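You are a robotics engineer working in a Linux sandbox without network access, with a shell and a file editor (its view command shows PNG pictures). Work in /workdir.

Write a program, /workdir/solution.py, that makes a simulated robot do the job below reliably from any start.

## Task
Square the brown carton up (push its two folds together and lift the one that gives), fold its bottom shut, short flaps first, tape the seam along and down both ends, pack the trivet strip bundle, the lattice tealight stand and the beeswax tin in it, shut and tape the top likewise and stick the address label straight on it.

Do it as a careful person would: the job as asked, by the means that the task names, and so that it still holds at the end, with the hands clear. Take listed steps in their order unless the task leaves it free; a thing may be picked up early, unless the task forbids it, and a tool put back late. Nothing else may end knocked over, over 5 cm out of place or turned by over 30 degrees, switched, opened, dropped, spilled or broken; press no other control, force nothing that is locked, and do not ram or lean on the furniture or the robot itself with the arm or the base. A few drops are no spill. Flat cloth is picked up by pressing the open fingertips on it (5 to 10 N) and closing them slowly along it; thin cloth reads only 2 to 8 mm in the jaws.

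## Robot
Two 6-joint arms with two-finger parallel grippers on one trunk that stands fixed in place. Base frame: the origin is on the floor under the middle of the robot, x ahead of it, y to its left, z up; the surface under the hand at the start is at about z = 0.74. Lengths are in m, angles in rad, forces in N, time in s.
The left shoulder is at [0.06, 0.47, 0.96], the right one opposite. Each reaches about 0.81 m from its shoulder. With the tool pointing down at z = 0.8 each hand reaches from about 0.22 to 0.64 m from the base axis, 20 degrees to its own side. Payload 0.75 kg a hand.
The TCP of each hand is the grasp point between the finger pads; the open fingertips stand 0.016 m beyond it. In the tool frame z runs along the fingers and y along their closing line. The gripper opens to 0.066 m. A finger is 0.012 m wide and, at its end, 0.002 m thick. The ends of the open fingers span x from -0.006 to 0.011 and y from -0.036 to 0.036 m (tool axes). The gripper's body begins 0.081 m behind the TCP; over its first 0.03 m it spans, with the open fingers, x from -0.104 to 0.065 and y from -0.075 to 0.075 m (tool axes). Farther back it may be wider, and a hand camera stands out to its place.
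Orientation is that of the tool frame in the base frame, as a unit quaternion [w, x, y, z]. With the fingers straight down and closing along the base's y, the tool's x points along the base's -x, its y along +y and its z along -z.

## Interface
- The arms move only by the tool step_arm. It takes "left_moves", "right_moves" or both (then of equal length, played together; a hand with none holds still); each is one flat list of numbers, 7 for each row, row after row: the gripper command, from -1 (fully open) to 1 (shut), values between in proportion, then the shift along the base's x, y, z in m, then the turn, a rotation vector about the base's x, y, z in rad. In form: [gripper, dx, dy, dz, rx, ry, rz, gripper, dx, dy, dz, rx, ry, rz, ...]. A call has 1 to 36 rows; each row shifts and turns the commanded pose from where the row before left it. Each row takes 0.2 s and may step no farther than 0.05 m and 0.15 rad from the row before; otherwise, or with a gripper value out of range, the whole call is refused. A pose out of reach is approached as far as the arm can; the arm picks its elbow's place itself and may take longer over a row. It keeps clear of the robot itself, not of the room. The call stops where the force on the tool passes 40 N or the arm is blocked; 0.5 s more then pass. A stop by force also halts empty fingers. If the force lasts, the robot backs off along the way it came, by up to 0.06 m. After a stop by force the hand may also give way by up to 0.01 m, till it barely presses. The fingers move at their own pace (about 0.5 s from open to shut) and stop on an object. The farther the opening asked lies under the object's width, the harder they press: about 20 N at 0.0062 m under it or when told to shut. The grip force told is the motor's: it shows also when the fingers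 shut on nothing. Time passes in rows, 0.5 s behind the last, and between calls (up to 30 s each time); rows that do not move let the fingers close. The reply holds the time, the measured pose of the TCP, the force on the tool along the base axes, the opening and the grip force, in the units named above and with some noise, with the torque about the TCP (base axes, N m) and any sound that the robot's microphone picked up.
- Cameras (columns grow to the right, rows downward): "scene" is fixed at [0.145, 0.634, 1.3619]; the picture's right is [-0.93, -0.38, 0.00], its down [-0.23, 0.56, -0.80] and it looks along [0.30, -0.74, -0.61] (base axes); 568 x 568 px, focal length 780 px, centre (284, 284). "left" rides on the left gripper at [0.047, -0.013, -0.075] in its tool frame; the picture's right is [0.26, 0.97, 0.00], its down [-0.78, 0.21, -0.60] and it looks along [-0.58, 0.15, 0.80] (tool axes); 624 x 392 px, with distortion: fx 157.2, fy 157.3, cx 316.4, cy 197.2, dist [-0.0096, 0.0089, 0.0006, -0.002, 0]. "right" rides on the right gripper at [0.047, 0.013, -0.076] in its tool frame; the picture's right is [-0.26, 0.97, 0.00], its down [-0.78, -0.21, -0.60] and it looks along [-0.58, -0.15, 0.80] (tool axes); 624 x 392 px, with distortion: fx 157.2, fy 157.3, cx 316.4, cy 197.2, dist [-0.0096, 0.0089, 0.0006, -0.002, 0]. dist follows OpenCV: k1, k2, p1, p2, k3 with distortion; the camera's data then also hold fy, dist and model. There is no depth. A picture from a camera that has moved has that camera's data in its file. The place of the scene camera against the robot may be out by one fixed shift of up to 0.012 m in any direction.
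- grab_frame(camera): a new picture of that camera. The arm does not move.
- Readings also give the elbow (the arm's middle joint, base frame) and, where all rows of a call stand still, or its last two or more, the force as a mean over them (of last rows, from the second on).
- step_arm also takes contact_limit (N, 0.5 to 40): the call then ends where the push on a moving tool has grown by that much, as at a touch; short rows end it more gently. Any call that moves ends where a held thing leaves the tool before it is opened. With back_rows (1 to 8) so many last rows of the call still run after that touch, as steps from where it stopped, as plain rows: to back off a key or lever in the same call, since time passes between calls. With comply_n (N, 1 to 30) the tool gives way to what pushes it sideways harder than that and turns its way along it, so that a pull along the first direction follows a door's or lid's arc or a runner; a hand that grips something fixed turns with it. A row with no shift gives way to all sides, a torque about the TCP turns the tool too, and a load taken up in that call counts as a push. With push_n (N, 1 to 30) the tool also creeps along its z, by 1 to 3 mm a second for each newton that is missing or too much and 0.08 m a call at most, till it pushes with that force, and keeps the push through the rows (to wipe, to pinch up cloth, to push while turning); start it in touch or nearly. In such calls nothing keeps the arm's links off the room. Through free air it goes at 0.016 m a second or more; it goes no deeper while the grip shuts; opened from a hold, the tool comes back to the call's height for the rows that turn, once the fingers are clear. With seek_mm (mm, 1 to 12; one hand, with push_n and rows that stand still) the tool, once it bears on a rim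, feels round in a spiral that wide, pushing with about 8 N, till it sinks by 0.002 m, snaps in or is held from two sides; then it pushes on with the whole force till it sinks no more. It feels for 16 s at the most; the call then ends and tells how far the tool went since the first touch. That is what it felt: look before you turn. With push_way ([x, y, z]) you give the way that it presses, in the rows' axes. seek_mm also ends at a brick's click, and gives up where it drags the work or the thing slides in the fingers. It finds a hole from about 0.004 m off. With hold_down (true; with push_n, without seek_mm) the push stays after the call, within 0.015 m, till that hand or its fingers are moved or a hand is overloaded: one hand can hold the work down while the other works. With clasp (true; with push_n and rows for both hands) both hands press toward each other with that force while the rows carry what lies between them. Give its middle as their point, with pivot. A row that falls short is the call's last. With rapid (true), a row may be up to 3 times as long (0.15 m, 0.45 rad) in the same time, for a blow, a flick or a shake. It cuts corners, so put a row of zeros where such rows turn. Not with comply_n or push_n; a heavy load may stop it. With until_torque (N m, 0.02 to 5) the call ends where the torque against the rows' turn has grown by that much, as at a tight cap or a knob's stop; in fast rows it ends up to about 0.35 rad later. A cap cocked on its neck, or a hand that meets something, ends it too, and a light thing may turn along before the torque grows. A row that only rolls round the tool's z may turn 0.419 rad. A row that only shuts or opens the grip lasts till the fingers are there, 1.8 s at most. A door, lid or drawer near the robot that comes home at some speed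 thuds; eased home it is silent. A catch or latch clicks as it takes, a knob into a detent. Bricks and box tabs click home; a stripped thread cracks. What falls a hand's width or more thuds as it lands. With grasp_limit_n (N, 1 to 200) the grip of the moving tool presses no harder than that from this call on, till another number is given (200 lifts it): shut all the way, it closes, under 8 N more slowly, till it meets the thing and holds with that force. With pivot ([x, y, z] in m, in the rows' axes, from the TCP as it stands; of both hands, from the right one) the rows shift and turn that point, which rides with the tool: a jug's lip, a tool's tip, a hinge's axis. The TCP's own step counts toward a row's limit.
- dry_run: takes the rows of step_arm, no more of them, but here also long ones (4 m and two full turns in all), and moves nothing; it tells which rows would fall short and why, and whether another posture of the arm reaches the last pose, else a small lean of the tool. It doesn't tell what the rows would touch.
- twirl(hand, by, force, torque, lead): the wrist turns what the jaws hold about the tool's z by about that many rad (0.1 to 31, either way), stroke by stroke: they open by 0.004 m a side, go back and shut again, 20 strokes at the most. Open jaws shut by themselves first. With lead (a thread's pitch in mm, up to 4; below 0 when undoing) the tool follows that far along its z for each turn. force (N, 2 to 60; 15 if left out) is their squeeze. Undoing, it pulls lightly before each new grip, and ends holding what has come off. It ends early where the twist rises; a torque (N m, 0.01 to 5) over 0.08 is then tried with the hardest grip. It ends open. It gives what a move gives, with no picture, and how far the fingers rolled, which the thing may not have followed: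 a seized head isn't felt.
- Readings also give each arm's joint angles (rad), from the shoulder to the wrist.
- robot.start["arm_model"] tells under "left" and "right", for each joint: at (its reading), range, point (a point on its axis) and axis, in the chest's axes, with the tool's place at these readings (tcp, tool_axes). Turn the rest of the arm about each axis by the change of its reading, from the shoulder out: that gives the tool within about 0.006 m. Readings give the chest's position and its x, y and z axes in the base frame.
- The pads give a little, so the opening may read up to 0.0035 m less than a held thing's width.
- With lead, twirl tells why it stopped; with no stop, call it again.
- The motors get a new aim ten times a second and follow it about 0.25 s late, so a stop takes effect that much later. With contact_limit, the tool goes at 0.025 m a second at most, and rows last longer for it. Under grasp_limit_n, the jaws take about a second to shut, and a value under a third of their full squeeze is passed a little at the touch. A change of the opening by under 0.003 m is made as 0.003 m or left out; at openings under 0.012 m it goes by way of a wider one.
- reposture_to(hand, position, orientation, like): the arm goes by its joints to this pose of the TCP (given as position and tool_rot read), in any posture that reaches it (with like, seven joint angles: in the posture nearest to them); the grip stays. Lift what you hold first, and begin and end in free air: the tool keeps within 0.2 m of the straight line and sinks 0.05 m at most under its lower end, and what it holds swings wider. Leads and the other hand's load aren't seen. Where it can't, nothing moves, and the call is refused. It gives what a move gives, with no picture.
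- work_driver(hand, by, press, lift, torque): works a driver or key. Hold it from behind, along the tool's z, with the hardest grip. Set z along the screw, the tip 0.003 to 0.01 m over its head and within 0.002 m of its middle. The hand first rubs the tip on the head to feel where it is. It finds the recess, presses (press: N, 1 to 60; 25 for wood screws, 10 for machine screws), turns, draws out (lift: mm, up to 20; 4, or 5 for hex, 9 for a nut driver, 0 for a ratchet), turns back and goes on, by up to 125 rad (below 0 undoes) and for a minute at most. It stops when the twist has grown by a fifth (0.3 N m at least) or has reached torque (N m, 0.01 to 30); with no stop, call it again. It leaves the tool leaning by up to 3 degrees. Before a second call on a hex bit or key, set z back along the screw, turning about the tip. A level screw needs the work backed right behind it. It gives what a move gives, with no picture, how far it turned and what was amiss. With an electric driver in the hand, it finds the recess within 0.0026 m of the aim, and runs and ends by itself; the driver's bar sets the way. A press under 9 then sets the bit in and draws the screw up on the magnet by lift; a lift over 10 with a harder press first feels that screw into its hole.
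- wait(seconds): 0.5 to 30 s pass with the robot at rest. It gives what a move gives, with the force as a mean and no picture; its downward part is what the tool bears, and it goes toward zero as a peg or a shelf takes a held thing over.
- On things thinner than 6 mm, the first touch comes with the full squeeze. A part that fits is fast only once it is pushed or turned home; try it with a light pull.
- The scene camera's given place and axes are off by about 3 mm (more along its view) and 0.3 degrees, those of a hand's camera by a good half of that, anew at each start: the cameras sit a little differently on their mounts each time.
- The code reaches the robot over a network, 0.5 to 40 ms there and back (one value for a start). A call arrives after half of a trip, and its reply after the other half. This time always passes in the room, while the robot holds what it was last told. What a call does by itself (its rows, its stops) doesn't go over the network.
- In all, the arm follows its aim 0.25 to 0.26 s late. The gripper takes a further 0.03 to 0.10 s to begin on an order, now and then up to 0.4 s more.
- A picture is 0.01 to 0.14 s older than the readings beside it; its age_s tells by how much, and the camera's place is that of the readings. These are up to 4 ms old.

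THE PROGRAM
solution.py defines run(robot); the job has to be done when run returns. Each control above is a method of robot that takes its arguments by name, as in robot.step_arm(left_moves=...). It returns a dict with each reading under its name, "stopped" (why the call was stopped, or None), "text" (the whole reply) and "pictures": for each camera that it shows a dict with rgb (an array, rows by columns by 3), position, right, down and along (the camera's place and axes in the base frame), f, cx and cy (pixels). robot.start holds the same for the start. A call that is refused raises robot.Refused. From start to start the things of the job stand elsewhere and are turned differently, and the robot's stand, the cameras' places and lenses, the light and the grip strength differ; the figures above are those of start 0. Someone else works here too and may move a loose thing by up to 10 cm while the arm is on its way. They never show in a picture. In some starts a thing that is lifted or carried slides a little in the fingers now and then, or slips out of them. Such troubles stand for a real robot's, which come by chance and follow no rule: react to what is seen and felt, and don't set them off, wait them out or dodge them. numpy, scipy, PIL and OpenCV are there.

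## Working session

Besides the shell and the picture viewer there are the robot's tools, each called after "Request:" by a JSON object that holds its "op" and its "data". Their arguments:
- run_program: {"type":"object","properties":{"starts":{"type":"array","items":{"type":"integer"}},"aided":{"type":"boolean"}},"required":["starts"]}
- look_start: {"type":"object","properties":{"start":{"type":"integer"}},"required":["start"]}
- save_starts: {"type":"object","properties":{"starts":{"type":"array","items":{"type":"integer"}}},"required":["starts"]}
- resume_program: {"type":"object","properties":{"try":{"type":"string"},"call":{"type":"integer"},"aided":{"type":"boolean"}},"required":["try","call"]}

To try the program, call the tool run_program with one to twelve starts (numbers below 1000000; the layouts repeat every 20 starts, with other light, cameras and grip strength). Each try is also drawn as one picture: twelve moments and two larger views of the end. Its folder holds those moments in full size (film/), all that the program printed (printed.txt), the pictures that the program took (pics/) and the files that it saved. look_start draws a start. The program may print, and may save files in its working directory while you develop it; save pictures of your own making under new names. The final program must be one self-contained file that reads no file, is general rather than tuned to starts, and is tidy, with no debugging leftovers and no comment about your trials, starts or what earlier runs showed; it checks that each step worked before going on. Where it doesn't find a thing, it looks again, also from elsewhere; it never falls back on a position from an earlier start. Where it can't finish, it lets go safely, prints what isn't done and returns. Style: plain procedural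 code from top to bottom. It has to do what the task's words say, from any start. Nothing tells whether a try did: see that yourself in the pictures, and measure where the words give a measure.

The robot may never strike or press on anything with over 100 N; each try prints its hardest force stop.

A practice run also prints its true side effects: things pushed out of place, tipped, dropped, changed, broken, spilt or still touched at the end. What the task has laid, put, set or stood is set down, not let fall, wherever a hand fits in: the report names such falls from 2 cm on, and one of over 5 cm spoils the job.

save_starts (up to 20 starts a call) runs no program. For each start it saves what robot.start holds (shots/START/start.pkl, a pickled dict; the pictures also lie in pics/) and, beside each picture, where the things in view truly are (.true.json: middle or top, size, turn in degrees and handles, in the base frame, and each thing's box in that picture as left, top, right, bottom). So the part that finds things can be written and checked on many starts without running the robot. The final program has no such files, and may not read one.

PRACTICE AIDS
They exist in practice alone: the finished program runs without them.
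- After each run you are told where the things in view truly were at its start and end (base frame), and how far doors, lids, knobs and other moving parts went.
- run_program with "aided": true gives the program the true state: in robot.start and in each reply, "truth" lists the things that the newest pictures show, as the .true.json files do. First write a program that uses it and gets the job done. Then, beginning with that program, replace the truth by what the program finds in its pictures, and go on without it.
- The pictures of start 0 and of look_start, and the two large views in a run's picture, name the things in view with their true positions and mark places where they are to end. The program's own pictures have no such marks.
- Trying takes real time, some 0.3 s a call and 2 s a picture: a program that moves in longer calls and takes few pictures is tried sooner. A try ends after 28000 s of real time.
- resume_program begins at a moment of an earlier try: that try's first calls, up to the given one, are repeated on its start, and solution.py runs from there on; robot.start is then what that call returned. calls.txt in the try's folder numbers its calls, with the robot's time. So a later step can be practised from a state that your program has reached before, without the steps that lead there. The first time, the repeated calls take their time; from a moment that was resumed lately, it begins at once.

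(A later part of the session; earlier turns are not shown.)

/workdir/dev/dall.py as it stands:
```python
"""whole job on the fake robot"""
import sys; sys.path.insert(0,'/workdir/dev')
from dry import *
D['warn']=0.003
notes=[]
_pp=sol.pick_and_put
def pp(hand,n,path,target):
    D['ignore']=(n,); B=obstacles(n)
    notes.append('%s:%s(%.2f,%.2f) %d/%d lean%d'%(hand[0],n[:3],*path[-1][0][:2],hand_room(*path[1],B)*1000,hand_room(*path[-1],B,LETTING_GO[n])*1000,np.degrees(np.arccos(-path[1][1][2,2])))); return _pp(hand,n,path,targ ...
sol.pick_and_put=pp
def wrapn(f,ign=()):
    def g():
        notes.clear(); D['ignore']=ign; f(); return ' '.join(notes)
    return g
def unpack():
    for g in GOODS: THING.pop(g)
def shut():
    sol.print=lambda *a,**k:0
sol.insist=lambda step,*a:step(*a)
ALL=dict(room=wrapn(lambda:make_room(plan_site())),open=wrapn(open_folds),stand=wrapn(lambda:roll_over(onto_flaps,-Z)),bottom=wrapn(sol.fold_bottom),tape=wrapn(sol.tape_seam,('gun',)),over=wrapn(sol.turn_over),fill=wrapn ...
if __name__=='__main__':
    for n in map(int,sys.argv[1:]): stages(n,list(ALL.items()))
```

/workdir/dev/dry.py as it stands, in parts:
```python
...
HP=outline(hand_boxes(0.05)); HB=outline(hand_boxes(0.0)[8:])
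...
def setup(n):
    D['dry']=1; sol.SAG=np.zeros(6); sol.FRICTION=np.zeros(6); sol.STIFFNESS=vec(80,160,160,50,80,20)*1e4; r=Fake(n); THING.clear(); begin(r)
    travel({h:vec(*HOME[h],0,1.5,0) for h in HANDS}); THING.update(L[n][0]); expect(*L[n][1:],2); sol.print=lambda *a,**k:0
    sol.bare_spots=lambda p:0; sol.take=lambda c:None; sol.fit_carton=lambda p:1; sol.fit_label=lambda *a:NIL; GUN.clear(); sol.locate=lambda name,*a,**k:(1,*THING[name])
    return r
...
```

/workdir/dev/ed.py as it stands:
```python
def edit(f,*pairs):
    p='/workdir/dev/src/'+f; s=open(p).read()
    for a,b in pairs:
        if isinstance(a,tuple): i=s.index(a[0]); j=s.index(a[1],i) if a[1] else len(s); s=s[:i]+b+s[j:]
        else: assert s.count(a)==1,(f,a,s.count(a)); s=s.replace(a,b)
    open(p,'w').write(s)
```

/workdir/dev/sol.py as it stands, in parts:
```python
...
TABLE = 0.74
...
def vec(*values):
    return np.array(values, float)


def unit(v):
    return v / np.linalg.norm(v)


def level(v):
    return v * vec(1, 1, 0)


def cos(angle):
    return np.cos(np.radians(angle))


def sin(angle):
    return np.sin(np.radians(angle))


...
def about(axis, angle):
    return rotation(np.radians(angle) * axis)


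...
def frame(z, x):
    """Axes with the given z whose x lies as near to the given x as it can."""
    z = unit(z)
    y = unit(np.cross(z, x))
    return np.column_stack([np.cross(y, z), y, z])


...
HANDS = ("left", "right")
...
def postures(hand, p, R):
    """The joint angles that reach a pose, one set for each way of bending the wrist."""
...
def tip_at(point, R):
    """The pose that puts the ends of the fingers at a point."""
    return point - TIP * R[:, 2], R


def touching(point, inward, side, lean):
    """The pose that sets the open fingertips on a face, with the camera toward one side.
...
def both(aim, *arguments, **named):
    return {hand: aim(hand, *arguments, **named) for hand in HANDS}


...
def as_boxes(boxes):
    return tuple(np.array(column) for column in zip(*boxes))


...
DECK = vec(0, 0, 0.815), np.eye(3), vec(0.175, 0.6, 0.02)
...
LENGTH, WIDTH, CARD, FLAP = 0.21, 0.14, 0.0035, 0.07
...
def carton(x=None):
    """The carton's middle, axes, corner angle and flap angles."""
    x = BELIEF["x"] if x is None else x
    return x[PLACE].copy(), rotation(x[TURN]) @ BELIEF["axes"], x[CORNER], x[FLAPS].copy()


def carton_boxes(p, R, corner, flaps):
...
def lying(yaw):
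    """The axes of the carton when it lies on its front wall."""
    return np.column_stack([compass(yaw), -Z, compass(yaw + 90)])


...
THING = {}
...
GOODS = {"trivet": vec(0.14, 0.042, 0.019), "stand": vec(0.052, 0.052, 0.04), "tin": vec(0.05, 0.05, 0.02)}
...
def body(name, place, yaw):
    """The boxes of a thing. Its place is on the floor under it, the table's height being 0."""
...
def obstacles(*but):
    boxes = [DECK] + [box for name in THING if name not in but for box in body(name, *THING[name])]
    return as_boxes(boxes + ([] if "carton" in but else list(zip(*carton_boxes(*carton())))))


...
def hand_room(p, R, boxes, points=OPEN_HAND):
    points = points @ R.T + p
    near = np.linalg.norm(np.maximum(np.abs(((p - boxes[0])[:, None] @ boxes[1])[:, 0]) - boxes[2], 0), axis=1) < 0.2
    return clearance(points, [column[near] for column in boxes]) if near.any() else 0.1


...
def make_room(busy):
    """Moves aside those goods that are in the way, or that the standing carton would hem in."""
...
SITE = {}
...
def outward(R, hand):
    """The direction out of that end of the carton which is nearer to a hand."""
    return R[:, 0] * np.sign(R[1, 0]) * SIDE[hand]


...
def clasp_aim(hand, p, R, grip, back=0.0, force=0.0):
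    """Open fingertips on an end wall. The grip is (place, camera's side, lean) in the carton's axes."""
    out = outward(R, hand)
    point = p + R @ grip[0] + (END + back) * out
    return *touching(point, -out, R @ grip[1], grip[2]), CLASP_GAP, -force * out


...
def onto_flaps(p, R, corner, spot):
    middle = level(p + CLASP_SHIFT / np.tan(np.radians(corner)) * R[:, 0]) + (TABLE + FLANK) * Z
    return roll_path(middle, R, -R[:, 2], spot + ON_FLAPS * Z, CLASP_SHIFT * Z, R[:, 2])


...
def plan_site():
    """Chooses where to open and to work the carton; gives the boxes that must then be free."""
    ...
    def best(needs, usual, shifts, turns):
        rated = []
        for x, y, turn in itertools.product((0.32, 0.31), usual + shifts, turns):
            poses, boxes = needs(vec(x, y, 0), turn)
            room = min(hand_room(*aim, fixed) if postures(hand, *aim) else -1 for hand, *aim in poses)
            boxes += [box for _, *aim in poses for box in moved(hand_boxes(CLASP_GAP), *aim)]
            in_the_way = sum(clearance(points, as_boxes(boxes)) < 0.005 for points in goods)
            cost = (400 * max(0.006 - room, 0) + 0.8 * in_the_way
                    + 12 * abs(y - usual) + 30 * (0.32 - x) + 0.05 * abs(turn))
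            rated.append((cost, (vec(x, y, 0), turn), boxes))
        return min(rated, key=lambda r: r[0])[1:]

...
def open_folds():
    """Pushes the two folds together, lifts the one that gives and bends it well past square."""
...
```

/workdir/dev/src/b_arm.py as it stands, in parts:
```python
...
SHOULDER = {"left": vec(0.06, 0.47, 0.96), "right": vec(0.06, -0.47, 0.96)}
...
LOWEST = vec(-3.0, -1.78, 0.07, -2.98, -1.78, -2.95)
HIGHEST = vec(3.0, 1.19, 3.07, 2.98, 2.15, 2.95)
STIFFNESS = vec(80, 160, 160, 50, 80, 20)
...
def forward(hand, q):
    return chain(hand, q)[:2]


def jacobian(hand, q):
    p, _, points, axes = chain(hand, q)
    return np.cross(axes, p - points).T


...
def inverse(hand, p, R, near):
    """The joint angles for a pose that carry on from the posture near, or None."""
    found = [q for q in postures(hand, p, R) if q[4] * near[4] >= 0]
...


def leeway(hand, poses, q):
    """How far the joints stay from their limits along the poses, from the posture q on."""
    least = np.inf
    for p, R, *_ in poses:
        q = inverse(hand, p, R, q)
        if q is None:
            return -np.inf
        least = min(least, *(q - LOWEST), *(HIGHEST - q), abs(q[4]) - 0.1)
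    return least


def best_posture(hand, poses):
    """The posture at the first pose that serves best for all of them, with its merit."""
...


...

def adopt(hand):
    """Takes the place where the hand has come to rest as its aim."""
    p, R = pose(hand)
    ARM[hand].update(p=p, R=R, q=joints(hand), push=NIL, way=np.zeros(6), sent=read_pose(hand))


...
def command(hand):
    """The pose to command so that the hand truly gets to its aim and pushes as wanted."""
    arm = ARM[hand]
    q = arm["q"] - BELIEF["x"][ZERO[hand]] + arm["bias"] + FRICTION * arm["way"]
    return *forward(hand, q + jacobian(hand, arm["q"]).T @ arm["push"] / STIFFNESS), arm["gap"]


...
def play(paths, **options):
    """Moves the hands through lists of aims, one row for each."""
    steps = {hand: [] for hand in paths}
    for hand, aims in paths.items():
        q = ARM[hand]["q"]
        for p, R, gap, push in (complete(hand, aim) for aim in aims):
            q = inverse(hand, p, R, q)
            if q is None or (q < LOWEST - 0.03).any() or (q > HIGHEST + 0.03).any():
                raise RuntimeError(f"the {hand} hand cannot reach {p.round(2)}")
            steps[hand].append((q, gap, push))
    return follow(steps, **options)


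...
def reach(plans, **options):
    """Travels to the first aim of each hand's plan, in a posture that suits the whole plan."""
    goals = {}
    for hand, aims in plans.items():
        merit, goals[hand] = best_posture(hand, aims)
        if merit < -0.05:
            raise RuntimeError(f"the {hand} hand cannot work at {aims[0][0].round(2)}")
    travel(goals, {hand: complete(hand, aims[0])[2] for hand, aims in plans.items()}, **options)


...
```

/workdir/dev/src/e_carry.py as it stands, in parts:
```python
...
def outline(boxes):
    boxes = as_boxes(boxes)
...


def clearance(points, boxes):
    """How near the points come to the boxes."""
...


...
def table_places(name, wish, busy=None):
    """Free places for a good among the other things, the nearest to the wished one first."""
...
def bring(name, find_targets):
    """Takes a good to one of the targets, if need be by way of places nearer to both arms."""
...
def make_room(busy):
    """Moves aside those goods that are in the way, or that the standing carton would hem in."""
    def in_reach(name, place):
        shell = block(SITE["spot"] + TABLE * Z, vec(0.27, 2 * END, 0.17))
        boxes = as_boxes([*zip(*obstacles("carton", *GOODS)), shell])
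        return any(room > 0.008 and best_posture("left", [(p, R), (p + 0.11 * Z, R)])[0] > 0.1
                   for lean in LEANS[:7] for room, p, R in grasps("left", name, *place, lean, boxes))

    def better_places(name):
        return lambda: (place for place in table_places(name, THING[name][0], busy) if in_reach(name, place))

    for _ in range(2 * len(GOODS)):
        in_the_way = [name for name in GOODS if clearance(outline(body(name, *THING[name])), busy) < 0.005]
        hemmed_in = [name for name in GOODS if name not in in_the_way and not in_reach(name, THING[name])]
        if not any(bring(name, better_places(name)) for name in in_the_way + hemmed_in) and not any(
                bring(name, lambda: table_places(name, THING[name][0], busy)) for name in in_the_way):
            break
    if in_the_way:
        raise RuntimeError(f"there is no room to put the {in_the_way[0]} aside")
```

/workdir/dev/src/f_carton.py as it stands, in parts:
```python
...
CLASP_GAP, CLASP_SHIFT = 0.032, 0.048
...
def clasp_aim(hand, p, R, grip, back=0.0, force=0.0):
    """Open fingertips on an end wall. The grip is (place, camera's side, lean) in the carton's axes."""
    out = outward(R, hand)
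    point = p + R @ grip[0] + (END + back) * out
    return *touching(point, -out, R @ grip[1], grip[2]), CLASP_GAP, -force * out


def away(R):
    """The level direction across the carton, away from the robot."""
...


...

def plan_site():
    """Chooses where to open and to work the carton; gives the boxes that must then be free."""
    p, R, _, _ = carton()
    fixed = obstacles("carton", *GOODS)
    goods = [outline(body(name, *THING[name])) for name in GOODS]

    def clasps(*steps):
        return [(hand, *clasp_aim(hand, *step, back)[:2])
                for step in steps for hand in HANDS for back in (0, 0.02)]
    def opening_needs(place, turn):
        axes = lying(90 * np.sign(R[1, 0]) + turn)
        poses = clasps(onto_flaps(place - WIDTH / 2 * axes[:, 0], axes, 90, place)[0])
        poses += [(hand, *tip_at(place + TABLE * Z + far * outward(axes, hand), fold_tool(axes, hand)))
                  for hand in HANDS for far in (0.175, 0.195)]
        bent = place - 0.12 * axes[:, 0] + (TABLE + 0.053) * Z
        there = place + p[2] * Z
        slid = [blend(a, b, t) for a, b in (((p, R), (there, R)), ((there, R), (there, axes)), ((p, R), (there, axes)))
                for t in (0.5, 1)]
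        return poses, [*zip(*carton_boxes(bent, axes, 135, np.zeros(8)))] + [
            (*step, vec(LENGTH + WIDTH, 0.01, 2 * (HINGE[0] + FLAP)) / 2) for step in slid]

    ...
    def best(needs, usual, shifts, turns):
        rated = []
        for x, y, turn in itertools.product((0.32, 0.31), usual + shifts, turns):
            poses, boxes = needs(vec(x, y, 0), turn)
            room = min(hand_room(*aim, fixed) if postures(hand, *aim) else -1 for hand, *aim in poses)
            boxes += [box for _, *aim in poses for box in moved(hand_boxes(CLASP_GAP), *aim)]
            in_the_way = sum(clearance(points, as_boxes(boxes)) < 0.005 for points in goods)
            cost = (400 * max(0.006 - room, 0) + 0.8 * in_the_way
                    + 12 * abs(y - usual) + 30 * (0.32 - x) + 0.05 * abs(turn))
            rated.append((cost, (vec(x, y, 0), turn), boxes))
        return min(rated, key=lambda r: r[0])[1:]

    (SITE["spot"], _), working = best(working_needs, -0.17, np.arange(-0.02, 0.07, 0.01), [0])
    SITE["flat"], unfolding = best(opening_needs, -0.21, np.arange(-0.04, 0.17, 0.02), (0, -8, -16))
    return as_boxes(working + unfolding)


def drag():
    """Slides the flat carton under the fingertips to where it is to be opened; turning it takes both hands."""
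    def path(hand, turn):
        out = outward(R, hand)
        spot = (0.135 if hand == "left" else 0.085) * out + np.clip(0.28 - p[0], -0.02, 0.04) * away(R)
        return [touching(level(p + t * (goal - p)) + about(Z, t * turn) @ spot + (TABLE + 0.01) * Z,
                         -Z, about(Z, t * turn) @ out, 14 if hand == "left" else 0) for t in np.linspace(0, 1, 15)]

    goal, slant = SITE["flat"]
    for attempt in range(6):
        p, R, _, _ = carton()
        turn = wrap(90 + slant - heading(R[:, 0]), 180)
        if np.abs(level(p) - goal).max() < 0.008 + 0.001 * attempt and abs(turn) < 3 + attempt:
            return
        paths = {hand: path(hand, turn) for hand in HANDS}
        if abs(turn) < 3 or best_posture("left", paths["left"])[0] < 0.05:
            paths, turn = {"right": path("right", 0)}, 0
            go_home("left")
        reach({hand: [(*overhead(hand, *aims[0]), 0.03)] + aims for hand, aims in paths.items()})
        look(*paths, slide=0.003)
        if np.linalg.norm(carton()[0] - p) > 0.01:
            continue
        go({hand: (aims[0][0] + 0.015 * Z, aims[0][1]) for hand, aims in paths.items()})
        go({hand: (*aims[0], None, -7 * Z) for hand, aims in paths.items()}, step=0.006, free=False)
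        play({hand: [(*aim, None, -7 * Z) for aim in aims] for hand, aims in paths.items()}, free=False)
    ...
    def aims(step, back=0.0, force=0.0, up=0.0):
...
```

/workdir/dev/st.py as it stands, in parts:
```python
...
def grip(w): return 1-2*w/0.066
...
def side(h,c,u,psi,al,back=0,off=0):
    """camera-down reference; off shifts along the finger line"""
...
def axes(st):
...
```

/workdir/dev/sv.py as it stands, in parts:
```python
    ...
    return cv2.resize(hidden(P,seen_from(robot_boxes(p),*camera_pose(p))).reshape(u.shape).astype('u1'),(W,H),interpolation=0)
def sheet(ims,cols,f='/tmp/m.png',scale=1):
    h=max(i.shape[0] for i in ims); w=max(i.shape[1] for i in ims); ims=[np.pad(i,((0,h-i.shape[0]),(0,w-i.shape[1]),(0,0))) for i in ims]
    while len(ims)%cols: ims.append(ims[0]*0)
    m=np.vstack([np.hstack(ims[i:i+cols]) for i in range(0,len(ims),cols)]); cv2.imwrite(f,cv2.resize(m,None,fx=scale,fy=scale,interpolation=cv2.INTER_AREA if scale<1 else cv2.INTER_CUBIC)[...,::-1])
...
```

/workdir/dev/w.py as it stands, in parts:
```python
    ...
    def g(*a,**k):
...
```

```bash
cd /workdir/dev; cat > /tmp/e2.py <<'EOF'
import sys; sys.path.insert(0,'/workdir/dev')
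from ed import edit
edit('b_arm.py',
('''def leeway(hand, poses, q):''','''def drawn_to_reach(hand, p, R):
    """A pose, brought nearer to the shoulder if the arm is too short for it."""
    wrist = p - 0.2 * R[:, 2] - SHOULDER[hand]
    return p - max(np.linalg.norm(wrist) - 0.597, 0) * unit(wrist), R


def leeway(hand, poses, q):'''),
('''def adopt(hand):''','''def allowed(hand, q):
    zero = BELIEF["x"][ZERO[hand]]
    return np.clip(q, LOWEST + zero, HIGHEST + zero)


def adopt(hand):'''),
('''    return *forward(hand, q + jacobian(hand, arm["q"]).T @ arm["push"] / STIFFNESS), arm["gap"]
''','''    q = q + jacobian(hand, arm["q"]).T @ arm["push"] / STIFFNESS
    return *forward(hand, np.clip(q, LOWEST - 0.025, HIGHEST + 0.025)), arm["gap"]
'''),
('''    """Moves the hands through lists of aims, one row for each."""''','''    """Moves the hands through lists of aims, one row for each; one just out of reach is approached."""'''),
('''            q = inverse(hand, p, R, q)
            if q is None or (q < LOWEST - 0.03).any() or (q > HIGHEST + 0.03).any():
                raise RuntimeError(f"the {hand} hand cannot reach {p.round(2)}")
            steps[hand].append((q, gap, push))
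''','''            near = drawn_to_reach(hand, p, R)
            q = inverse(hand, *near, q)
            if q is None or np.abs(allowed(hand, q) - q).max() > 0.15 or np.linalg.norm(near[0] - p) > 0.03:
                raise RuntimeError(f"the {hand} hand cannot reach {p.round(2)}")
            steps[hand].append((allowed(hand, q), gap, push))
'''),
('''        merit, goals[hand] = best_posture(hand, aims)
        if merit < -0.05:
            raise RuntimeError(f"the {hand} hand cannot work at {aims[0][0].round(2)}")
''','''        merit, q = best_posture(hand, [drawn_to_reach(hand, *aim[:2]) for aim in aims])
        if merit < -0.12:
            raise RuntimeError(f"the {hand} hand cannot work at {aims[0][0].round(2)}")
        goals[hand] = allowed(hand, q)
'''),
)
edit('f_carton.py',
('''        spot = (0.135 if hand == "left" else 0.085) * out + np.clip(0.28 - p[0], -0.02, 0.04) * away(R)
''','''        spot = (0.155 if hand == "left" else 0.085) * out
        spot += np.clip(0.28 - (p + spot)[0], -0.035, 0.04) * away(R)
'''),
('np.arange(-0.02, 0.07, 0.01)','np.arange(-0.01, 0.07, 0.01)'),
('np.arange(-0.04, 0.17, 0.02)','np.arange(-0.02, 0.17, 0.02)'),
('best_posture("left", paths["left"])[0] < 0.05','best_posture("left", paths["left"])[0] < 0.03'),
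)
EOF
python3 /tmp/e2.py && ./build; cd ..; cat > dev/dsum <<'EOF'
#!/bin/bash
export OMP_NUM_THREADS=1 OPENBLAS_NUM_THREADS=1; cd /workdir
A=""; B=""; k=0; for n in ${@:-$(seq 0 19)}; do if [ $((k%2)) = 0 ]; then A="$A $n"; else B="$B $n"; fi; k=$((k+1)); done
(python3 dev/dall.py $A > /tmp/a1.txt &  python3 dev/dall.py $B > /tmp/a2.txt; wait); cat /tmp/a1.txt /tmp/a2.txt | sort -n | python3 -c "
import sys,re
for l in sys.stdin:
    P=l.split('|'); o=P[0].strip()
    for p in P[1:]:
        m=re.match(r'(\w+) room (\S+?)([lr]) lim (\S+) r (\S+) hh (\S+) body (\S+)(.*)',p)
        if m[1] in('room','fill'): o+=' '+m[1]+'['+' '.join(re.findall(r'[lr]:[a-z]{3}',p))+']'
        if 'FAIL' in p or float(m[2])<(-4 if m[1] in('top','tape2') else -1 if m[1]=='open' else 2) or float(m[4])<-0.01 or float(m[6])<10: o+='\n     '+re.sub(r'[lr]:[a-z]{3}\S+ \S+ lean\d+','',p.strip())[:230]
    print(o)
"
EOF
chmod +x dev/dsum; dev/dsum
```

```text
0 room[l:sta] fill[l:tri r:tri r:tin l:sta r:sta]
1 fill[l:tri r:tri r:tin r:sta]
     fill room -3r lim 0.18 r 0.59 hh 21 body 3 @fill:2135/unsplay:1909/lever:1867    
2 fill[l:tri r:tri r:tin l:sta r:sta]
3 room[r:sta] fill[l:tri r:tri r:tin l:sta r:sta]
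4 room[l:tri r:sta l:sta] fill[l:tri r:tri l:tin r:tin l:sta r:sta]
5 room[l:sta] fill[l:tin r:tin l:sta r:sta l:tri r:tri r:tri]
6 room[l:tin r:sta] fill[l:tin r:tin l:tri r:tri l:sta r:sta]
7 room[l:tri l:tin r:sta l:sta r:tri r:tri]
     open room -9l lim 0.41 r 0.49 hh 51 body 82 @open_folds:1424/drag:1403
     stand room -12l lim 0.05 r 0.45 hh 192 body -2 @roll_over:1490 fill[r:tri l:tin r:tin l:sta r:sta]
     top room -6l lim 0.26 r 0.56 hh 44 body -1 @old_shut:2113/turn:2100/turn_carton:1618
     tape2 room -6l lim 0.26 r 0.55 hh 105 body 38 @ape_seam:2123/turn:2100/turn_carton:1618
8 room[r:tri l:tin r:sta] fill[l:tri r:tri r:tin l:sta r:sta]
     top room -6l lim 0.26 r 0.56 hh 45 body -1 @old_shut:2113/turn:2100/turn_carton:1618
     tape2 room -6l lim 0.27 r 0.55 hh 106 body 37 @ape_seam:2123/turn:2100/turn_carton:1618
9 room[r:sta] fill[l:tri r:tri r:tin r:sta r:sta]
10 room[l:sta l:tri] fill[l:tri r:tri l:tin r:tin l:sta r:sta]
11 room[l:tri r:tin r:sta] fill[l:tri r:tri r:tin l:sta r:sta]
12 room[l:tin]
     open room -2l lim 0.35 r 0.48 hh 205 body 82 @open_folds:1456
     stand room -4r lim 0.07 r 0.45 hh 199 body 51 @roll_over:1480 fill[l:tri l:tri r:tin l:tri r:tri l:sta r:sta]
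13 room[l:tri] fill[l:tri r:tri l:tin r:tin l:sta r:sta]
14 room[l:tin r:sta] fill[l:tri r:tri r:tin l:sta r:sta]
15 room[l:sta l:tin] fill[l:tri r:tri l:tin r:tin l:sta r:sta]
     top room -6l lim 0.26 r 0.56 hh 45 body -1 @old_shut:2113/turn:2100/turn_carton:1618
     tape2 room -6l lim 0.26 r 0.56 hh 106 body 38 @ape_seam:2123/turn:2100/turn_carton:1618
16 room[l:tri r:sta l:tin] fill[l:tri r:tri r:tin l:sta r:sta]
17 room[l:tri l:sta r:tin]
     stand room -4r lim 0.05 r 0.47 hh 201 body 62 @roll_over:1480 fill[l:tri r:tri r:tin l:sta r:sta]
18 room[l:sta] fill[l:tri r:tri l:tin r:tin l:sta r:sta]
19 room[r:sta] fill[l:tri r:tri r:tin l:sta r:sta]
```

```bash
cd /workdir; cat > dev/dmap.py <<'EOF'
"""top view of the dry layouts after make_room: python3 dev/dmap.py N.."""
import sys; sys.path.insert(0,'/workdir/dev')
from dry import *
def px(p): return (int(20+(0.35-p[1])*620),int(20+(0.72-p[0])*620))
def draw(im,boxes,col,th=1):
    for m,R,h in boxes:
        P=np.array([px(m+R@(h*s)) for s in itertools.product((-1,1),repeat=3)]); cv2.polylines(im,[cv2.convexHull(P)],True,col,th)
ims=[]
for n in map(int,sys.argv[1:]):
    r=setup(n); im=np.full((400,740,3),255,'u1'); draw(im,[DECK],(150,150,150)); draw(im,zip(*carton_boxes(*carton())),(150,200,230))
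    for k in THING: draw(im,body(k,*THING[k]),(200,200,200) if k in GOODS else (0,0,0))
    B=plan_site(); draw(im,list(zip(*B)),(255,225,200))
    try: make_room(B)
    except RuntimeError as e: print(n,e)
    for k,c in zip(GOODS,((0,0,255),(0,150,0),(0,180,220))): draw(im,body(k,*THING[k]),c,2)
    cv2.putText(im,'%d spot %s flat %s %d'%(n,SITE['spot'][:2],SITE['flat'][0][:2],SITE['flat'][1]),(10,15),0,0.5,(0,0,0)); ims.append(im)
if len(ims)%2: ims.append(ims[0]*0)
cv2.imwrite('/tmp/m.png',np.vstack([np.hstack(ims[i:i+2]) for i in range(0,len(ims),2)]))
EOF
python3 dev/dmap.py 7 5 12 17 1 13; python3 dev/dall.py 7 5 | tr '|' '\n' | grep "^room\|^fill"
```

```text
room room 16r lim -0.00 r 0.59 hh 314 body 42 l:tri(0.30,0.01) 18/23 lean9 l:tin(0.26,0.15) 32/32 lean0 r:sta(0.28,0.06) 20/25 lean39 l:sta(0.58,0.15) 31/20 lean9 r:tri(0.54,-0.03) 15/47 lean29 r:tri(0.28,0.02) 45/30 lean29 
fill room 14r lim 0.12 r 0.59 hh 20 body 8 r:tri(0.33,-0.19) 23/7 lean0 l:tin(0.26,0.03) 32/20 lean0 r:tin(0.27,-0.13) 10/11 lean19 l:sta(0.26,0.03) 21/16 lean9 r:sta(0.27,-0.20) 14/11 lean9 
room room 23l lim 0.13 r 0.59 hh 356 body 96 l:sta(0.34,0.17) 35/18 lean9 
fill room 4r lim 0.05 r 0.59 hh 21 body 6 l:tin(0.26,0.03) 6/27 lean9 r:tin(0.28,-0.13) 20/7 lean9 l:sta(0.26,0.03) 42/26 lean0 r:sta(0.29,-0.20) 25/15 lean9 l:tri(0.34,0.03) 3/9 lean39 r:tri(0.28,0.03) 19/31 lean0 r:tri(0.34,-0.15) 31/5 lean0 
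```

View /tmp/m.png

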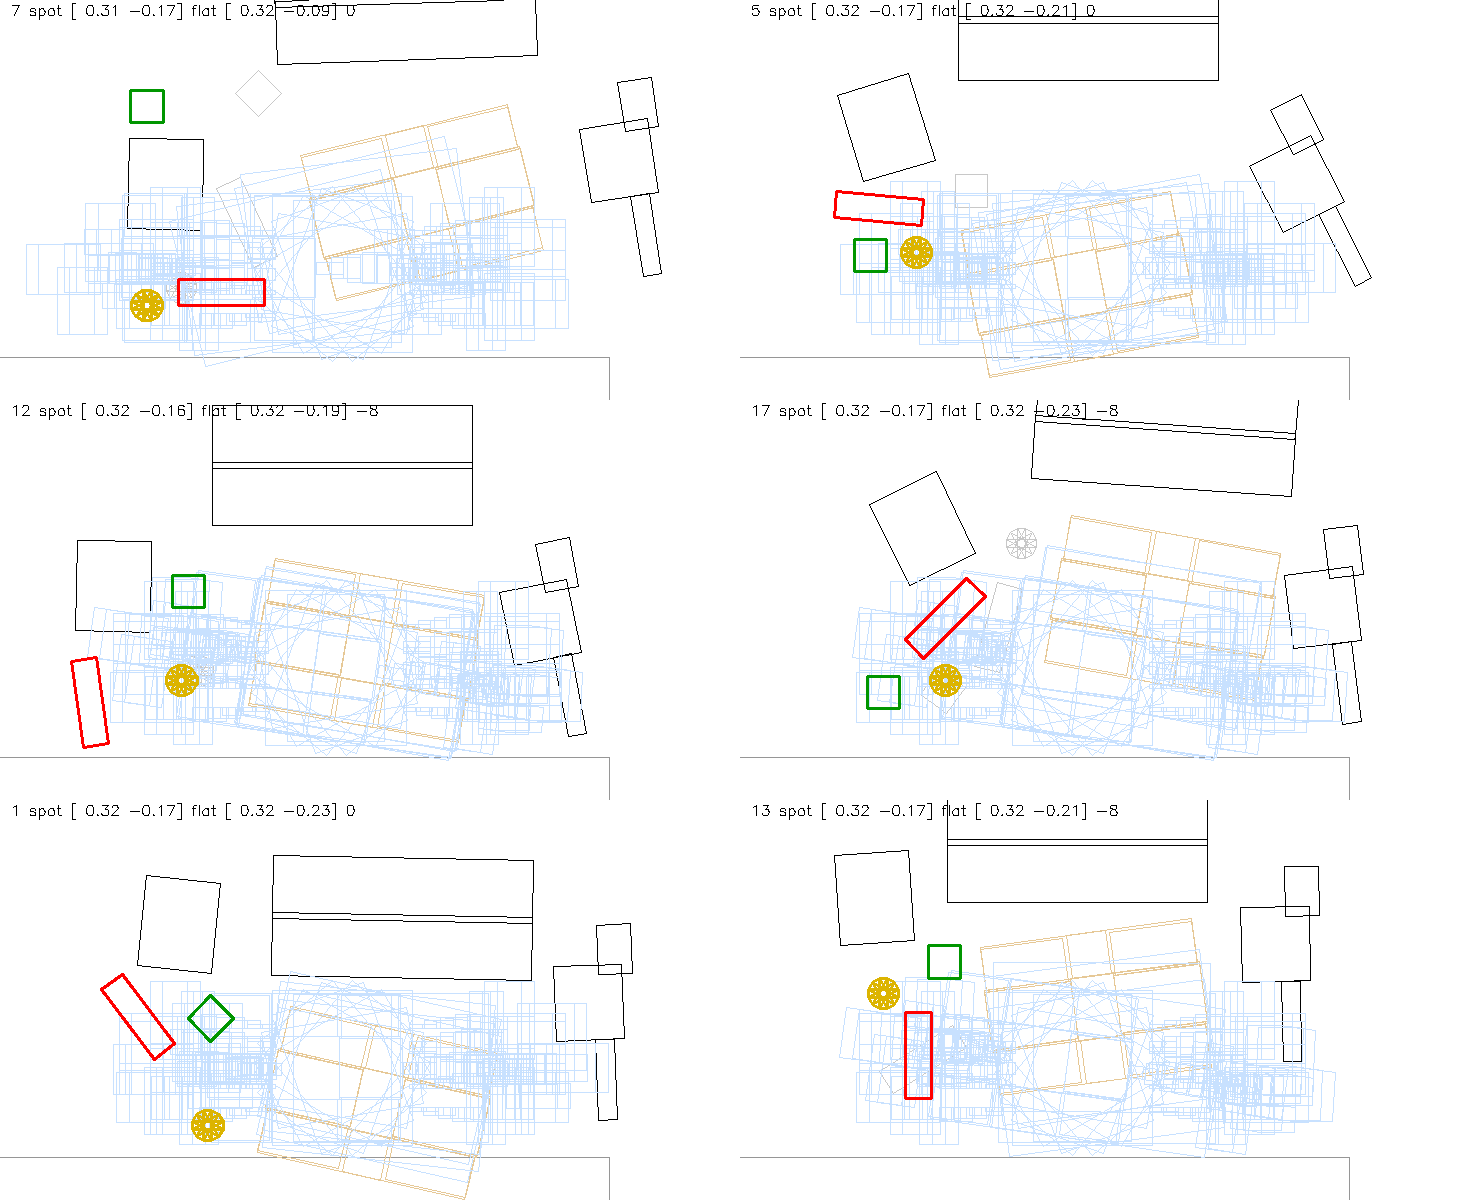

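```bash
cd /workdir; cat > /tmp/d13.py <<'EOF'
import sys; sys.path.insert(0,'/workdir/dev')
from dry import *
import inspect
src=inspect.getsource(sol.plan_site).replace("            rated.append(","            if x==0.32 and len(turns)>1: print(round(y,2),turn,'room',round(room*1000),[round(1000*hand_room(*aim, fixed)) if postures(hand, *aim) else -1000 for hand, *aim in poses],in_the_way,round(cost,2))\n            rated.append(")
for n in map(int,sys.argv[1:]):
    r=setup(n); g=dict(vars(sol)); g['print']=print; exec(src,g); g['plan_site']()
EOF
python3 /tmp/d13.py 7 12 17 | awk '$1<-0.08' 
```

```text
-0.23 0 room -2 [10, 10, 39, 39, 5, -2, 60, 45] 1 4.32
-0.23 -8 room -6 [-1, -4, 9, 6, 3, -6, 44, 41] 1 6.17
-0.23 -16 room -29 [-14, -29, -8, -8, -18, -27, 9, 4] 1 16.04
-0.21 0 room -2 [10, 10, 39, 39, -2, -2, 80, 60] 1 4.08
-0.21 -8 room -9 [-2, -4, 9, 6, -6, -9, 44, 41] 1 7.1
-0.21 -16 room -33 [-28, -29, -8, -8, -28, -33, 9, 4] 1 17.2
-0.19 0 room -2 [10, 10, 39, 39, -2, -2, 80, 80] 2 5.12
-0.19 -8 room -9 [-1, -4, 9, 6, -9, -9, 44, 41] 1 7.34
-0.19 -16 room -33 [-29, -29, -8, -8, -27, -33, 9, 4] 1 17.3
-0.17 0 room -2 [10, 10, 39, 39, -2, -2, 80, 80] 2 5.36
-0.17 -8 room -9 [-1, -3, 9, 6, -9, -9, 44, 41] 1 7.58
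-0.17 -16 room -32 [-29, -29, -8, -8, -27, -32, 9, 4] 1 17.4
-0.15 0 room -2 [10, 11, 39, 39, -2, -2, 80, 80] 2 5.6
-0.15 -8 room -9 [-1, -3, 9, 6, -9, -9, 44, 41] 1 7.82
-0.15 -16 room -31 [-29, -29, -8, -8, -27, -31, 9, 4] 2 17.81
-0.13 0 room -2 [11, 11, 39, 39, -2, -2, 80, 80] 2 5.84
-0.13 -8 room -9 [0, -3, 9, 6, -9, -9, 44, 41] 2 8.86
-0.13 -16 room -29 [-29, -25, -8, -8, -25, -28, 9, 4] 2 17.56
-0.11 0 room -2 [11, 14, 39, 39, -2, 7, 80, 80] 2 6.08
-0.11 -8 room -9 [0, -2, 9, 6, -9, 0, 44, 41] 2 9.1
-0.11 -16 room -27 [-25, -10, -8, -8, -25, -27, 9, 4] 2 16.97
-0.09 0 room 7 [14, 29, 39, 39, 7, 18, 80, 80] 2 3.04
-0.09 -8 room 0 [1, 1, 9, 6, 0, 5, 44, 41] 2 5.81
-0.09 -16 room -22 [-10, -9, -8, -8, -22, -21, 9, 4] 2 15.0
-0.23 0 room -13 [21, 21, 23, 23, 69, 53, -13, -9] 0 7.68
-0.23 -8 room -13 [5, 5, 9, 6, 59, 39, -8, -13] 0 8.19
-0.23 -16 room -10 [5, 5, -8, -8, 63, 43, 1, -10] 1 8.39
-0.21 0 room -15 [21, 17, 23, 23, 53, 40, -15, -13] 1 9.35
-0.21 -8 room -8 [5, 5, 9, 6, 39, 19, 3, -8] 1 6.6
-0.21 -16 room -8 [5, 5, -8, -8, 43, 23, 9, 2] 1 7.4
-0.19 0 room -15 [17, 10, 39, 23, 40, 24, -15, -15] 1 9.59
-0.19 -8 room 2 [5, 5, 9, 6, 19, 2, 13, 3] 1 2.92
-0.19 -16 room -8 [5, 5, -8, -8, 23, 3, 9, 4] 1 7.64
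-0.17 0 room -15 [10, 10, 39, 39, 24, 9, -15, -15] 2 10.32
-0.17 -8 room -7 [5, -7, 9, 6, 2, -2, 14, 15] 1 6.87
-0.17 -16 room -15 [5, -12, -8, -8, 4, -15, 9, 4] 1 10.39
-0.15 0 room -15 [10, 10, 39, 39, 9, -2, -10, -15] 2 10.52
-0.15 -8 room -7 [-4, -7, 9, 6, 0, -4, 16, 17] 2 7.77
-0.15 -16 room -27 [-10, -27, -8, -8, -15, -25, 9, 4] 2 16.12
-0.13 0 room -10 [10, 10, 39, 39, -2, -2, 0, -10] 2 9.12
-0.13 -8 room -9 [-4, -6, 9, 6, -4, -9, 19, 19] 2 8.86
-0.13 -16 room -34 [-27, -29, -8, -8, -25, -34, 9, 4] 2 19.44
-0.11 0 room -2 [10, 10, 39, 39, -2, -2, 20, 0] 2 6.08
-0.11 -8 room -9 [-4, -6, 9, 6, -9, -9, 32, 22] 2 9.1
-0.11 -16 room -34 [-29, -29, -8, -8, -31, -34, 9, 4] 2 19.68
-0.09 0 room -2 [10, 10, 39, 39, -2, -2, 39, 20] 2 6.32
-0.09 -8 room -9 [-4, -6, 9, 6, -9, -9, 44, 34] 2 9.34
-0.09 -16 room -34 [-29, -29, -8, -8, -30, -34, 9, 4] 2 19.92
-0.23 0 room 8 [38, 38, 39, 39, 49, 41, 9, 8] 2 1.84
-0.23 -8 room 6 [42, 32, 9, 6, 20, 10, 21, 21] 1 1.44
-0.23 -16 room -12 [5, 5, -8, -8, -4, -12, 9, 4] 1 8.98
-0.21 0 room 9 [38, 38, 39, 39, 41, 33, 9, 9] 3 2.4
-0.21 -8 room 3 [34, 27, 9, 6, 12, 3, 28, 21] 2 3.3
-0.21 -16 room -15 [6, 6, -8, -8, -10, -15, 9, 4] 2 10.82
-0.19 0 room 9 [38, 38, 39, 39, 33, 29, 13, 9] 3 2.64
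-0.19 -8 room -5 [29, 29, 9, 6, 4, -5, 42, 28] 3 7.38
-0.19 -16 room -15 [9, 10, -8, -8, -13, -15, 9, 4] 3 11.86
-0.17 0 room 13 [38, 38, 39, 39, 29, 30, 30, 13] 3 2.88
-0.17 -8 room -2 [32, 32, 9, 6, -2, 0, 44, 41] 3 6.65
-0.17 -16 room -15 [10, 10, -8, -8, -15, -15, 9, 4] 3 12.1
-0.15 0 room 30 [38, 38, 39, 39, 30, 36, 48, 30] 3 3.12
-0.15 -8 room 0 [34, 40, 9, 6, 0, 8, 44, 41] 3 5.89
-0.15 -16 room -15 [10, 11, -8, -8, -15, -8, 9, 4] 3 12.34
-0.13 0 room 36 [38, 38, 39, 39, 36, 44, 67, 48] 3 3.36
-0.13 -8 room 6 [42, 53, 9, 6, 9, 20, 44, 41] 3 3.76
-0.13 -16 room -8 [13, 24, -8, -8, -7, -1, 9, 4] 3 9.96
-0.11 0 room 38 [38, 38, 39, 39, 44, 54, 80, 67] 3 3.6
-0.11 -8 room 6 [55, 70, 9, 6, 21, 31, 44, 41] 3 4.0
-0.11 -16 room -8 [27, 40, -8, -8, -1, 8, 9, 4] 3 10.2
-0.09 0 room 38 [38, 38, 39, 39, 54, 66, 80, 80] 3 3.84
-0.09 -8 room 6 [72, 84, 9, 6, 32, 43, 44, 41] 3 4.24
-0.09 -16 room -8 [42, 54, -8, -8, 11, 20, 9, 4] 3 10.44
```

```bash
cd /workdir; cat > /tmp/d14.py <<'EOF'
import sys; sys.path.insert(0,'/workdir/dev')
from dry import *
for n in range(20):
    r=setup(n); fixed=obstacles('carton',*GOODS); R=carton()[1]; axes=lying(90*np.sign(R[1,0])); o=[]
    for y in np.arange(-0.25,-0.08,0.02):
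        place=vec(0.32,y,0); t=''
        for hand in HANDS:
            for s in (-1,1):
                tool=frame(-cos(38) * Z - sin(38) * outward(axes, hand), s*X)
                aims=[tip_at(place + TABLE * Z + far * outward(axes, hand),tool) for far in (0.175,0.195)]
                room=min(hand_room(*a,fixed) for a in aims); m=best_posture(hand,aims)[0]
                t+='X' if m<0.05 else '.' if room>0.008 else 'o' if room>0.003 else '#'
        step=onto_flaps(place - WIDTH / 2 * axes[:, 0], axes, 90, place)[0]
        room=min(hand_room(*clasp_aim(h,*step,b)[:2],fixed) for h in HANDS for b in (0,0.02))
        o.append(t+('.' if room>0.008 else 'o' if room>0.003 else '#'))
    print('%2d'%n,' '.join(o))
EOF
python3 /tmp/d14.py
```

```text
 0 ..##. ..##. ..... ..... ..... ..... ..... ..... .....
 1 ..o#. ...#. ..... ..... ..... ..... ..... ..... .....
 2 ..##. ..... ..... ..... ..... ..... ..... ..... .....
 3 ..... ..... ..... ..... ..... ..... ..... ..... .....
 4 ..... ..... ..... ..... ..... ..... ..... ..... .....
 5 ...#. ...#. ...#. ..... ..... ..... ..... ..... .....
 6 ..##. ..##. ..##. ..... ..... ..... ..... ..... .....
 7 oo... ##... ##... ##... ##... ##... ##... ##... o#...
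 8 ..... ..... ..... ..... ..... ..... ..... ..... .....
 9 ..##. ...#. o..#. o.... o.... o.... o.... o.... o....
10 ..##. ..### ..### ..### ..### ..### ...#. o..#. o....
11 ...o. ...o. ..... ..... ..... ..... ..... ..... .....
12 ..##o ..##. ..##. ..##. ..##. ####. ####. ####. ##...
13 ..##. ..##. ..##. ..##. ..##. ..... ..... ..... .....
14 ..##. ..##. ..o#. ..o#. ..oo. ..oo. ..... ..... .....
15 ..... ..... ..... ..... ..... ..... ..... ..... .....
16 #.##. #.##. o.... ..... ..... ..... ..... ..... .....
17 ..##. ..o#. ...o. ..... ..... ..... ..... ..... .....
18 ..... ..... ..... ..... ..... ..... ..... ..... .....
19 ..... ..... ..... ..... ..... ..... ..... ..... .....
```

```bash
cd /workdir/dev; cat > /tmp/e3.py <<'EOF'
import sys; sys.path.insert(0,'/workdir/dev')
from ed import edit
edit('f_carton.py',
('''    out = outward(R, hand)
    point = p + R @ grip[0] + (END + back) * out
    return *touching(point, -out, R @ grip[1], grip[2]), CLASP_GAP, -force * out
''','''    out, side = outward(R, hand), R @ grip[1]
    lean = grip[2] + np.clip(np.degrees(SIDE[hand] * side[1]), -8, 8)
    return *touching(p + R @ grip[0] + (END + back) * out, -out, side, lean), CLASP_GAP, -force * out
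'''),
('''def plan_site():''','''def drag_path(hand, p, R, goal, turn):
    """The poses of fingertips that press on the flat carton as it slides to a goal and turns."""
    out = outward(R, hand)
    spot = (0.155 if hand == "left" else 0.085) * out
    spot += np.clip(0.28 - (p + spot)[0], -0.035, 0.04) * away(R)
    return [touching(level(p + t * (goal - p)) + about(Z, t * turn) @ spot + (TABLE + 0.01) * Z,
                     -Z, about(Z, t * turn) @ out, 14 if hand == "left" else 0) for t in np.linspace(0, 1, 15)]


def plan_site():'''),
('''        bent = place - 0.12''','''        poses.append(("left", *drag_path("left", place, R, place + vec(0.01, -0.01, 0), 0)[-1]))
        bent = place - 0.12'''),
(('''    def path(hand, turn):
        out = outward(R, hand)''','''    goal, slant = SITE["flat"]'''),''),
('{hand: path(hand, turn) for hand in HANDS}','both(drag_path, p, R, goal, turn)'),
('{"right": path("right", 0)}, 0','{"right": drag_path("right", p, R, goal, 0)}, 0'),
('best_posture("left", paths["left"])[0] < 0.03','best_posture("left", paths["left"])[0] < 0'),
('np.arange(-0.02, 0.17, 0.02), (0, -8, -16)','np.arange(-0.04, 0.17, 0.02), (0, -8)'),
('0.05 * abs(turn))','0.15 * abs(turn))'),
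)
edit('e_carry.py',
(('''    for _ in range(2 * len(GOODS)):
        in_the_way =''',None),'''    def in_the_way():
        return [name for name in GOODS if clearance(outline(body(name, *THING[name])), busy) < 0.005]

    hemmed_in = [name for name in GOODS if name not in in_the_way() and not in_reach(name, THING[name])]
    for _ in range(3 * len(GOODS)):
        if any(bring(name, better_places(name)) for name in in_the_way()):
            continue
        if hemmed_in:
            bring(hemmed_in[-1], better_places(hemmed_in.pop()))
        elif not any(bring(name, lambda: table_places(name, THING[name][0], busy)) for name in in_the_way()):
            break
    if in_the_way():
        raise RuntimeError(f"there is no room to put the {in_the_way()[0]} aside")


'''),
)
EOF
python3 /tmp/e3.py && ./build; cd ..; dev/dsum
```

```text
0 room[l:sta] fill[l:tri r:tri r:tin l:sta r:sta]
1 fill[l:tri r:tri r:tin r:sta]
     fill room -3r lim 0.18 r 0.59 hh 21 body 3 @fill:2143/unsplay:1917/lever:1875    
2 fill[l:tri r:tri r:tin l:sta r:sta]
3 room[r:sta] fill[l:tri r:tri r:tin l:sta r:sta]
4 room[l:tri r:sta l:sta] fill[l:tri r:tri l:tin r:tin l:sta r:sta]
5 fill[l:tin r:tin l:sta r:sta l:tri r:tri r:tri]
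6 room[l:tin r:sta] fill[l:tin r:tin l:tri r:tri l:sta r:sta]
7 room[l:tri r:sta]
     stand room -12l lim 0.01 r 0.45 hh 201 body 59 @roll_over:1498 fill[r:tin l:tri r:tri l:sta r:sta]
     top room -6l lim 0.26 r 0.56 hh 44 body -1 @old_shut:2121/turn:2108/turn_carton:1626
     tape2 room -6l lim 0.26 r 0.55 hh 105 body 38 @ape_seam:2131/turn:2108/turn_carton:1626
8 room[r:tri r:sta] fill[l:tri r:tri r:tin l:sta r:sta]
     top room -6l lim 0.26 r 0.56 hh 45 body -1 @old_shut:2121/turn:2108/turn_carton:1626
     tape2 room -6l lim 0.27 r 0.55 hh 106 body 37 @ape_seam:2131/turn:2108/turn_carton:1626
9 room[r:sta] fill[l:tri r:tri r:tin r:sta r:sta]
10 room[l:sta l:tri] fill[l:tri r:tri l:tin r:tin l:sta r:sta]
11 room[l:tri r:tin r:sta] fill[l:tri r:tri r:tin l:sta r:sta]
12 room[l:tin]
     open room -2l lim 0.37 r 0.47 hh 205 body 82 @open_folds:1464
     stand room 1r lim 0.07 r 0.45 hh 199 body 53 @roll_over:1488 fill[l:tri l:tri r:tin l:tri r:tri l:sta r:sta]
13 room[l:tri] fill[l:tri r:tri l:tin r:tin l:sta r:sta]
14 room[l:tin r:sta] fill[l:tri r:tri r:tin l:sta r:sta]
15 room[l:sta l:tin] fill[l:tri r:tri l:tin r:tin l:sta r:sta]
     top room -6l lim 0.26 r 0.56 hh 45 body -1 @old_shut:2121/turn:2108/turn_carton:1626
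     tape2 room -6l lim 0.26 r 0.56 hh 106 body 38 @ape_seam:2131/turn:2108/turn_carton:1626
16 room[l:tri r:sta l:tin] fill[l:tri r:tri r:tin l:sta r:sta]
17 room[l:tri l:sta r:tin] fill[l:tri r:tri r:tin l:sta r:sta]
18 room[l:tin l:sta] fill[l:tri r:tri l:tin r:tin l:sta r:sta]
19 room[r:sta] fill[l:tri r:tri r:tin l:sta r:sta]
```

```bash
cd /workdir; grep -n "" dev/sol.py | sed -n '1498p;1488p;1464p'; cat > /tmp/d15.py <<'EOF'
import sys; sys.path.insert(0,'/workdir/dev')
from dall import *
r=setup(7); make_room(plan_site()); print(SITE,{k:(v[0].round(3),round(v[1])) for k,v in THING.items()}); open_folds()
path=onto_flaps(*carton()[:3],SITE['spot'])
for k,s in enumerate(path):
    a=clasp_aim('left',*s); print(k,a[0].round(3),{n:round(1000*hand_room(*a[:2],as_boxes(body(n,*THING[n])),HP)) for n in ('label','stand','tin','trivet')})
EOF
python3 /tmp/d15.py
```

```text
1464:    go({anchor: (base - 0.03 * u + 0.03 * Z,)})
1488:    go(aims(path[0], 0.02))
1498:    go(aims(path[-1], force=7, up=-0.003), step=0.005)
{'spot': array([ 0.31, -0.17,  0.  ]), 'flat': (array([ 0.32, -0.25,  0.  ]), 0)} {'trivet': (array([0.3  , 0.185, 0.   ]), 180), 'stand': (array([0.48 , 0.005, 0.   ]), 90), 'tin': (array([0.288, 0.09 , 0.   ]), 0), 'label': (array([0.44 , 0.115, 0.   ]), -1), 'leaflet': (array([ 0.655, -0.275,  0.   ]), 2), 'gun': (array([ 0.373, -0.66 ,  0.   ]), 9)}
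0 [ 0.317 -0.07   0.862] {'label': 12, 'stand': 85, 'tin': 34, 'trivet': 100}
1 [ 0.317 -0.07   0.948] {'label': 73, 'stand': 100, 'tin': 100, 'trivet': 100}
2 [ 0.322 -0.068  0.948] {'label': 73, 'stand': 100, 'tin': 100, 'trivet': 100}
3 [ 0.326 -0.067  0.948] {'label': 74, 'stand': 100, 'tin': 100, 'trivet': 100}
4 [ 0.33  -0.065  0.947] {'label': 75, 'stand': 100, 'tin': 100, 'trivet': 100}
5 [ 0.335 -0.063  0.945] {'label': 71, 'stand': 100, 'tin': 100, 'trivet': 100}
6 [ 0.339 -0.062  0.943] {'label': 64, 'stand': 100, 'tin': 100, 'trivet': 100}
7 [ 0.342 -0.06   0.94 ] {'label': 58, 'stand': 123, 'tin': 100, 'trivet': 100}
8 [ 0.346 -0.059  0.937] {'label': 53, 'stand': 121, 'tin': 100, 'trivet': 100}
9 [ 0.349 -0.057  0.934] {'label': 49, 'stand': 120, 'tin': 100, 'trivet': 100}
10 [ 0.351 -0.055  0.93 ] {'label': 46, 'stand': 117, 'tin': 100, 'trivet': 100}
11 [ 0.354 -0.054  0.926] {'label': 44, 'stand': 112, 'tin': 100, 'trivet': 100}
12 [ 0.356 -0.052  0.922] {'label': 42, 'stand': 105, 'tin': 100, 'trivet': 100}
13 [ 0.357 -0.05   0.917] {'label': 39, 'stand': 97, 'tin': 100, 'trivet': 100}
14 [ 0.358 -0.049  0.912] {'label': 34, 'stand': 90, 'tin': 100, 'trivet': 100}
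15 [ 0.358 -0.047  0.908] {'label': 29, 'stand': 86, 'tin': 82, 'trivet': 100}
16 [ 0.358 -0.046  0.902] {'label': 21, 'stand': 84, 'tin': 79, 'trivet': 100}
17 [ 0.358 -0.046  0.863] {'label': -12, 'stand': 64, 'tin': 41, 'trivet': 100}
```

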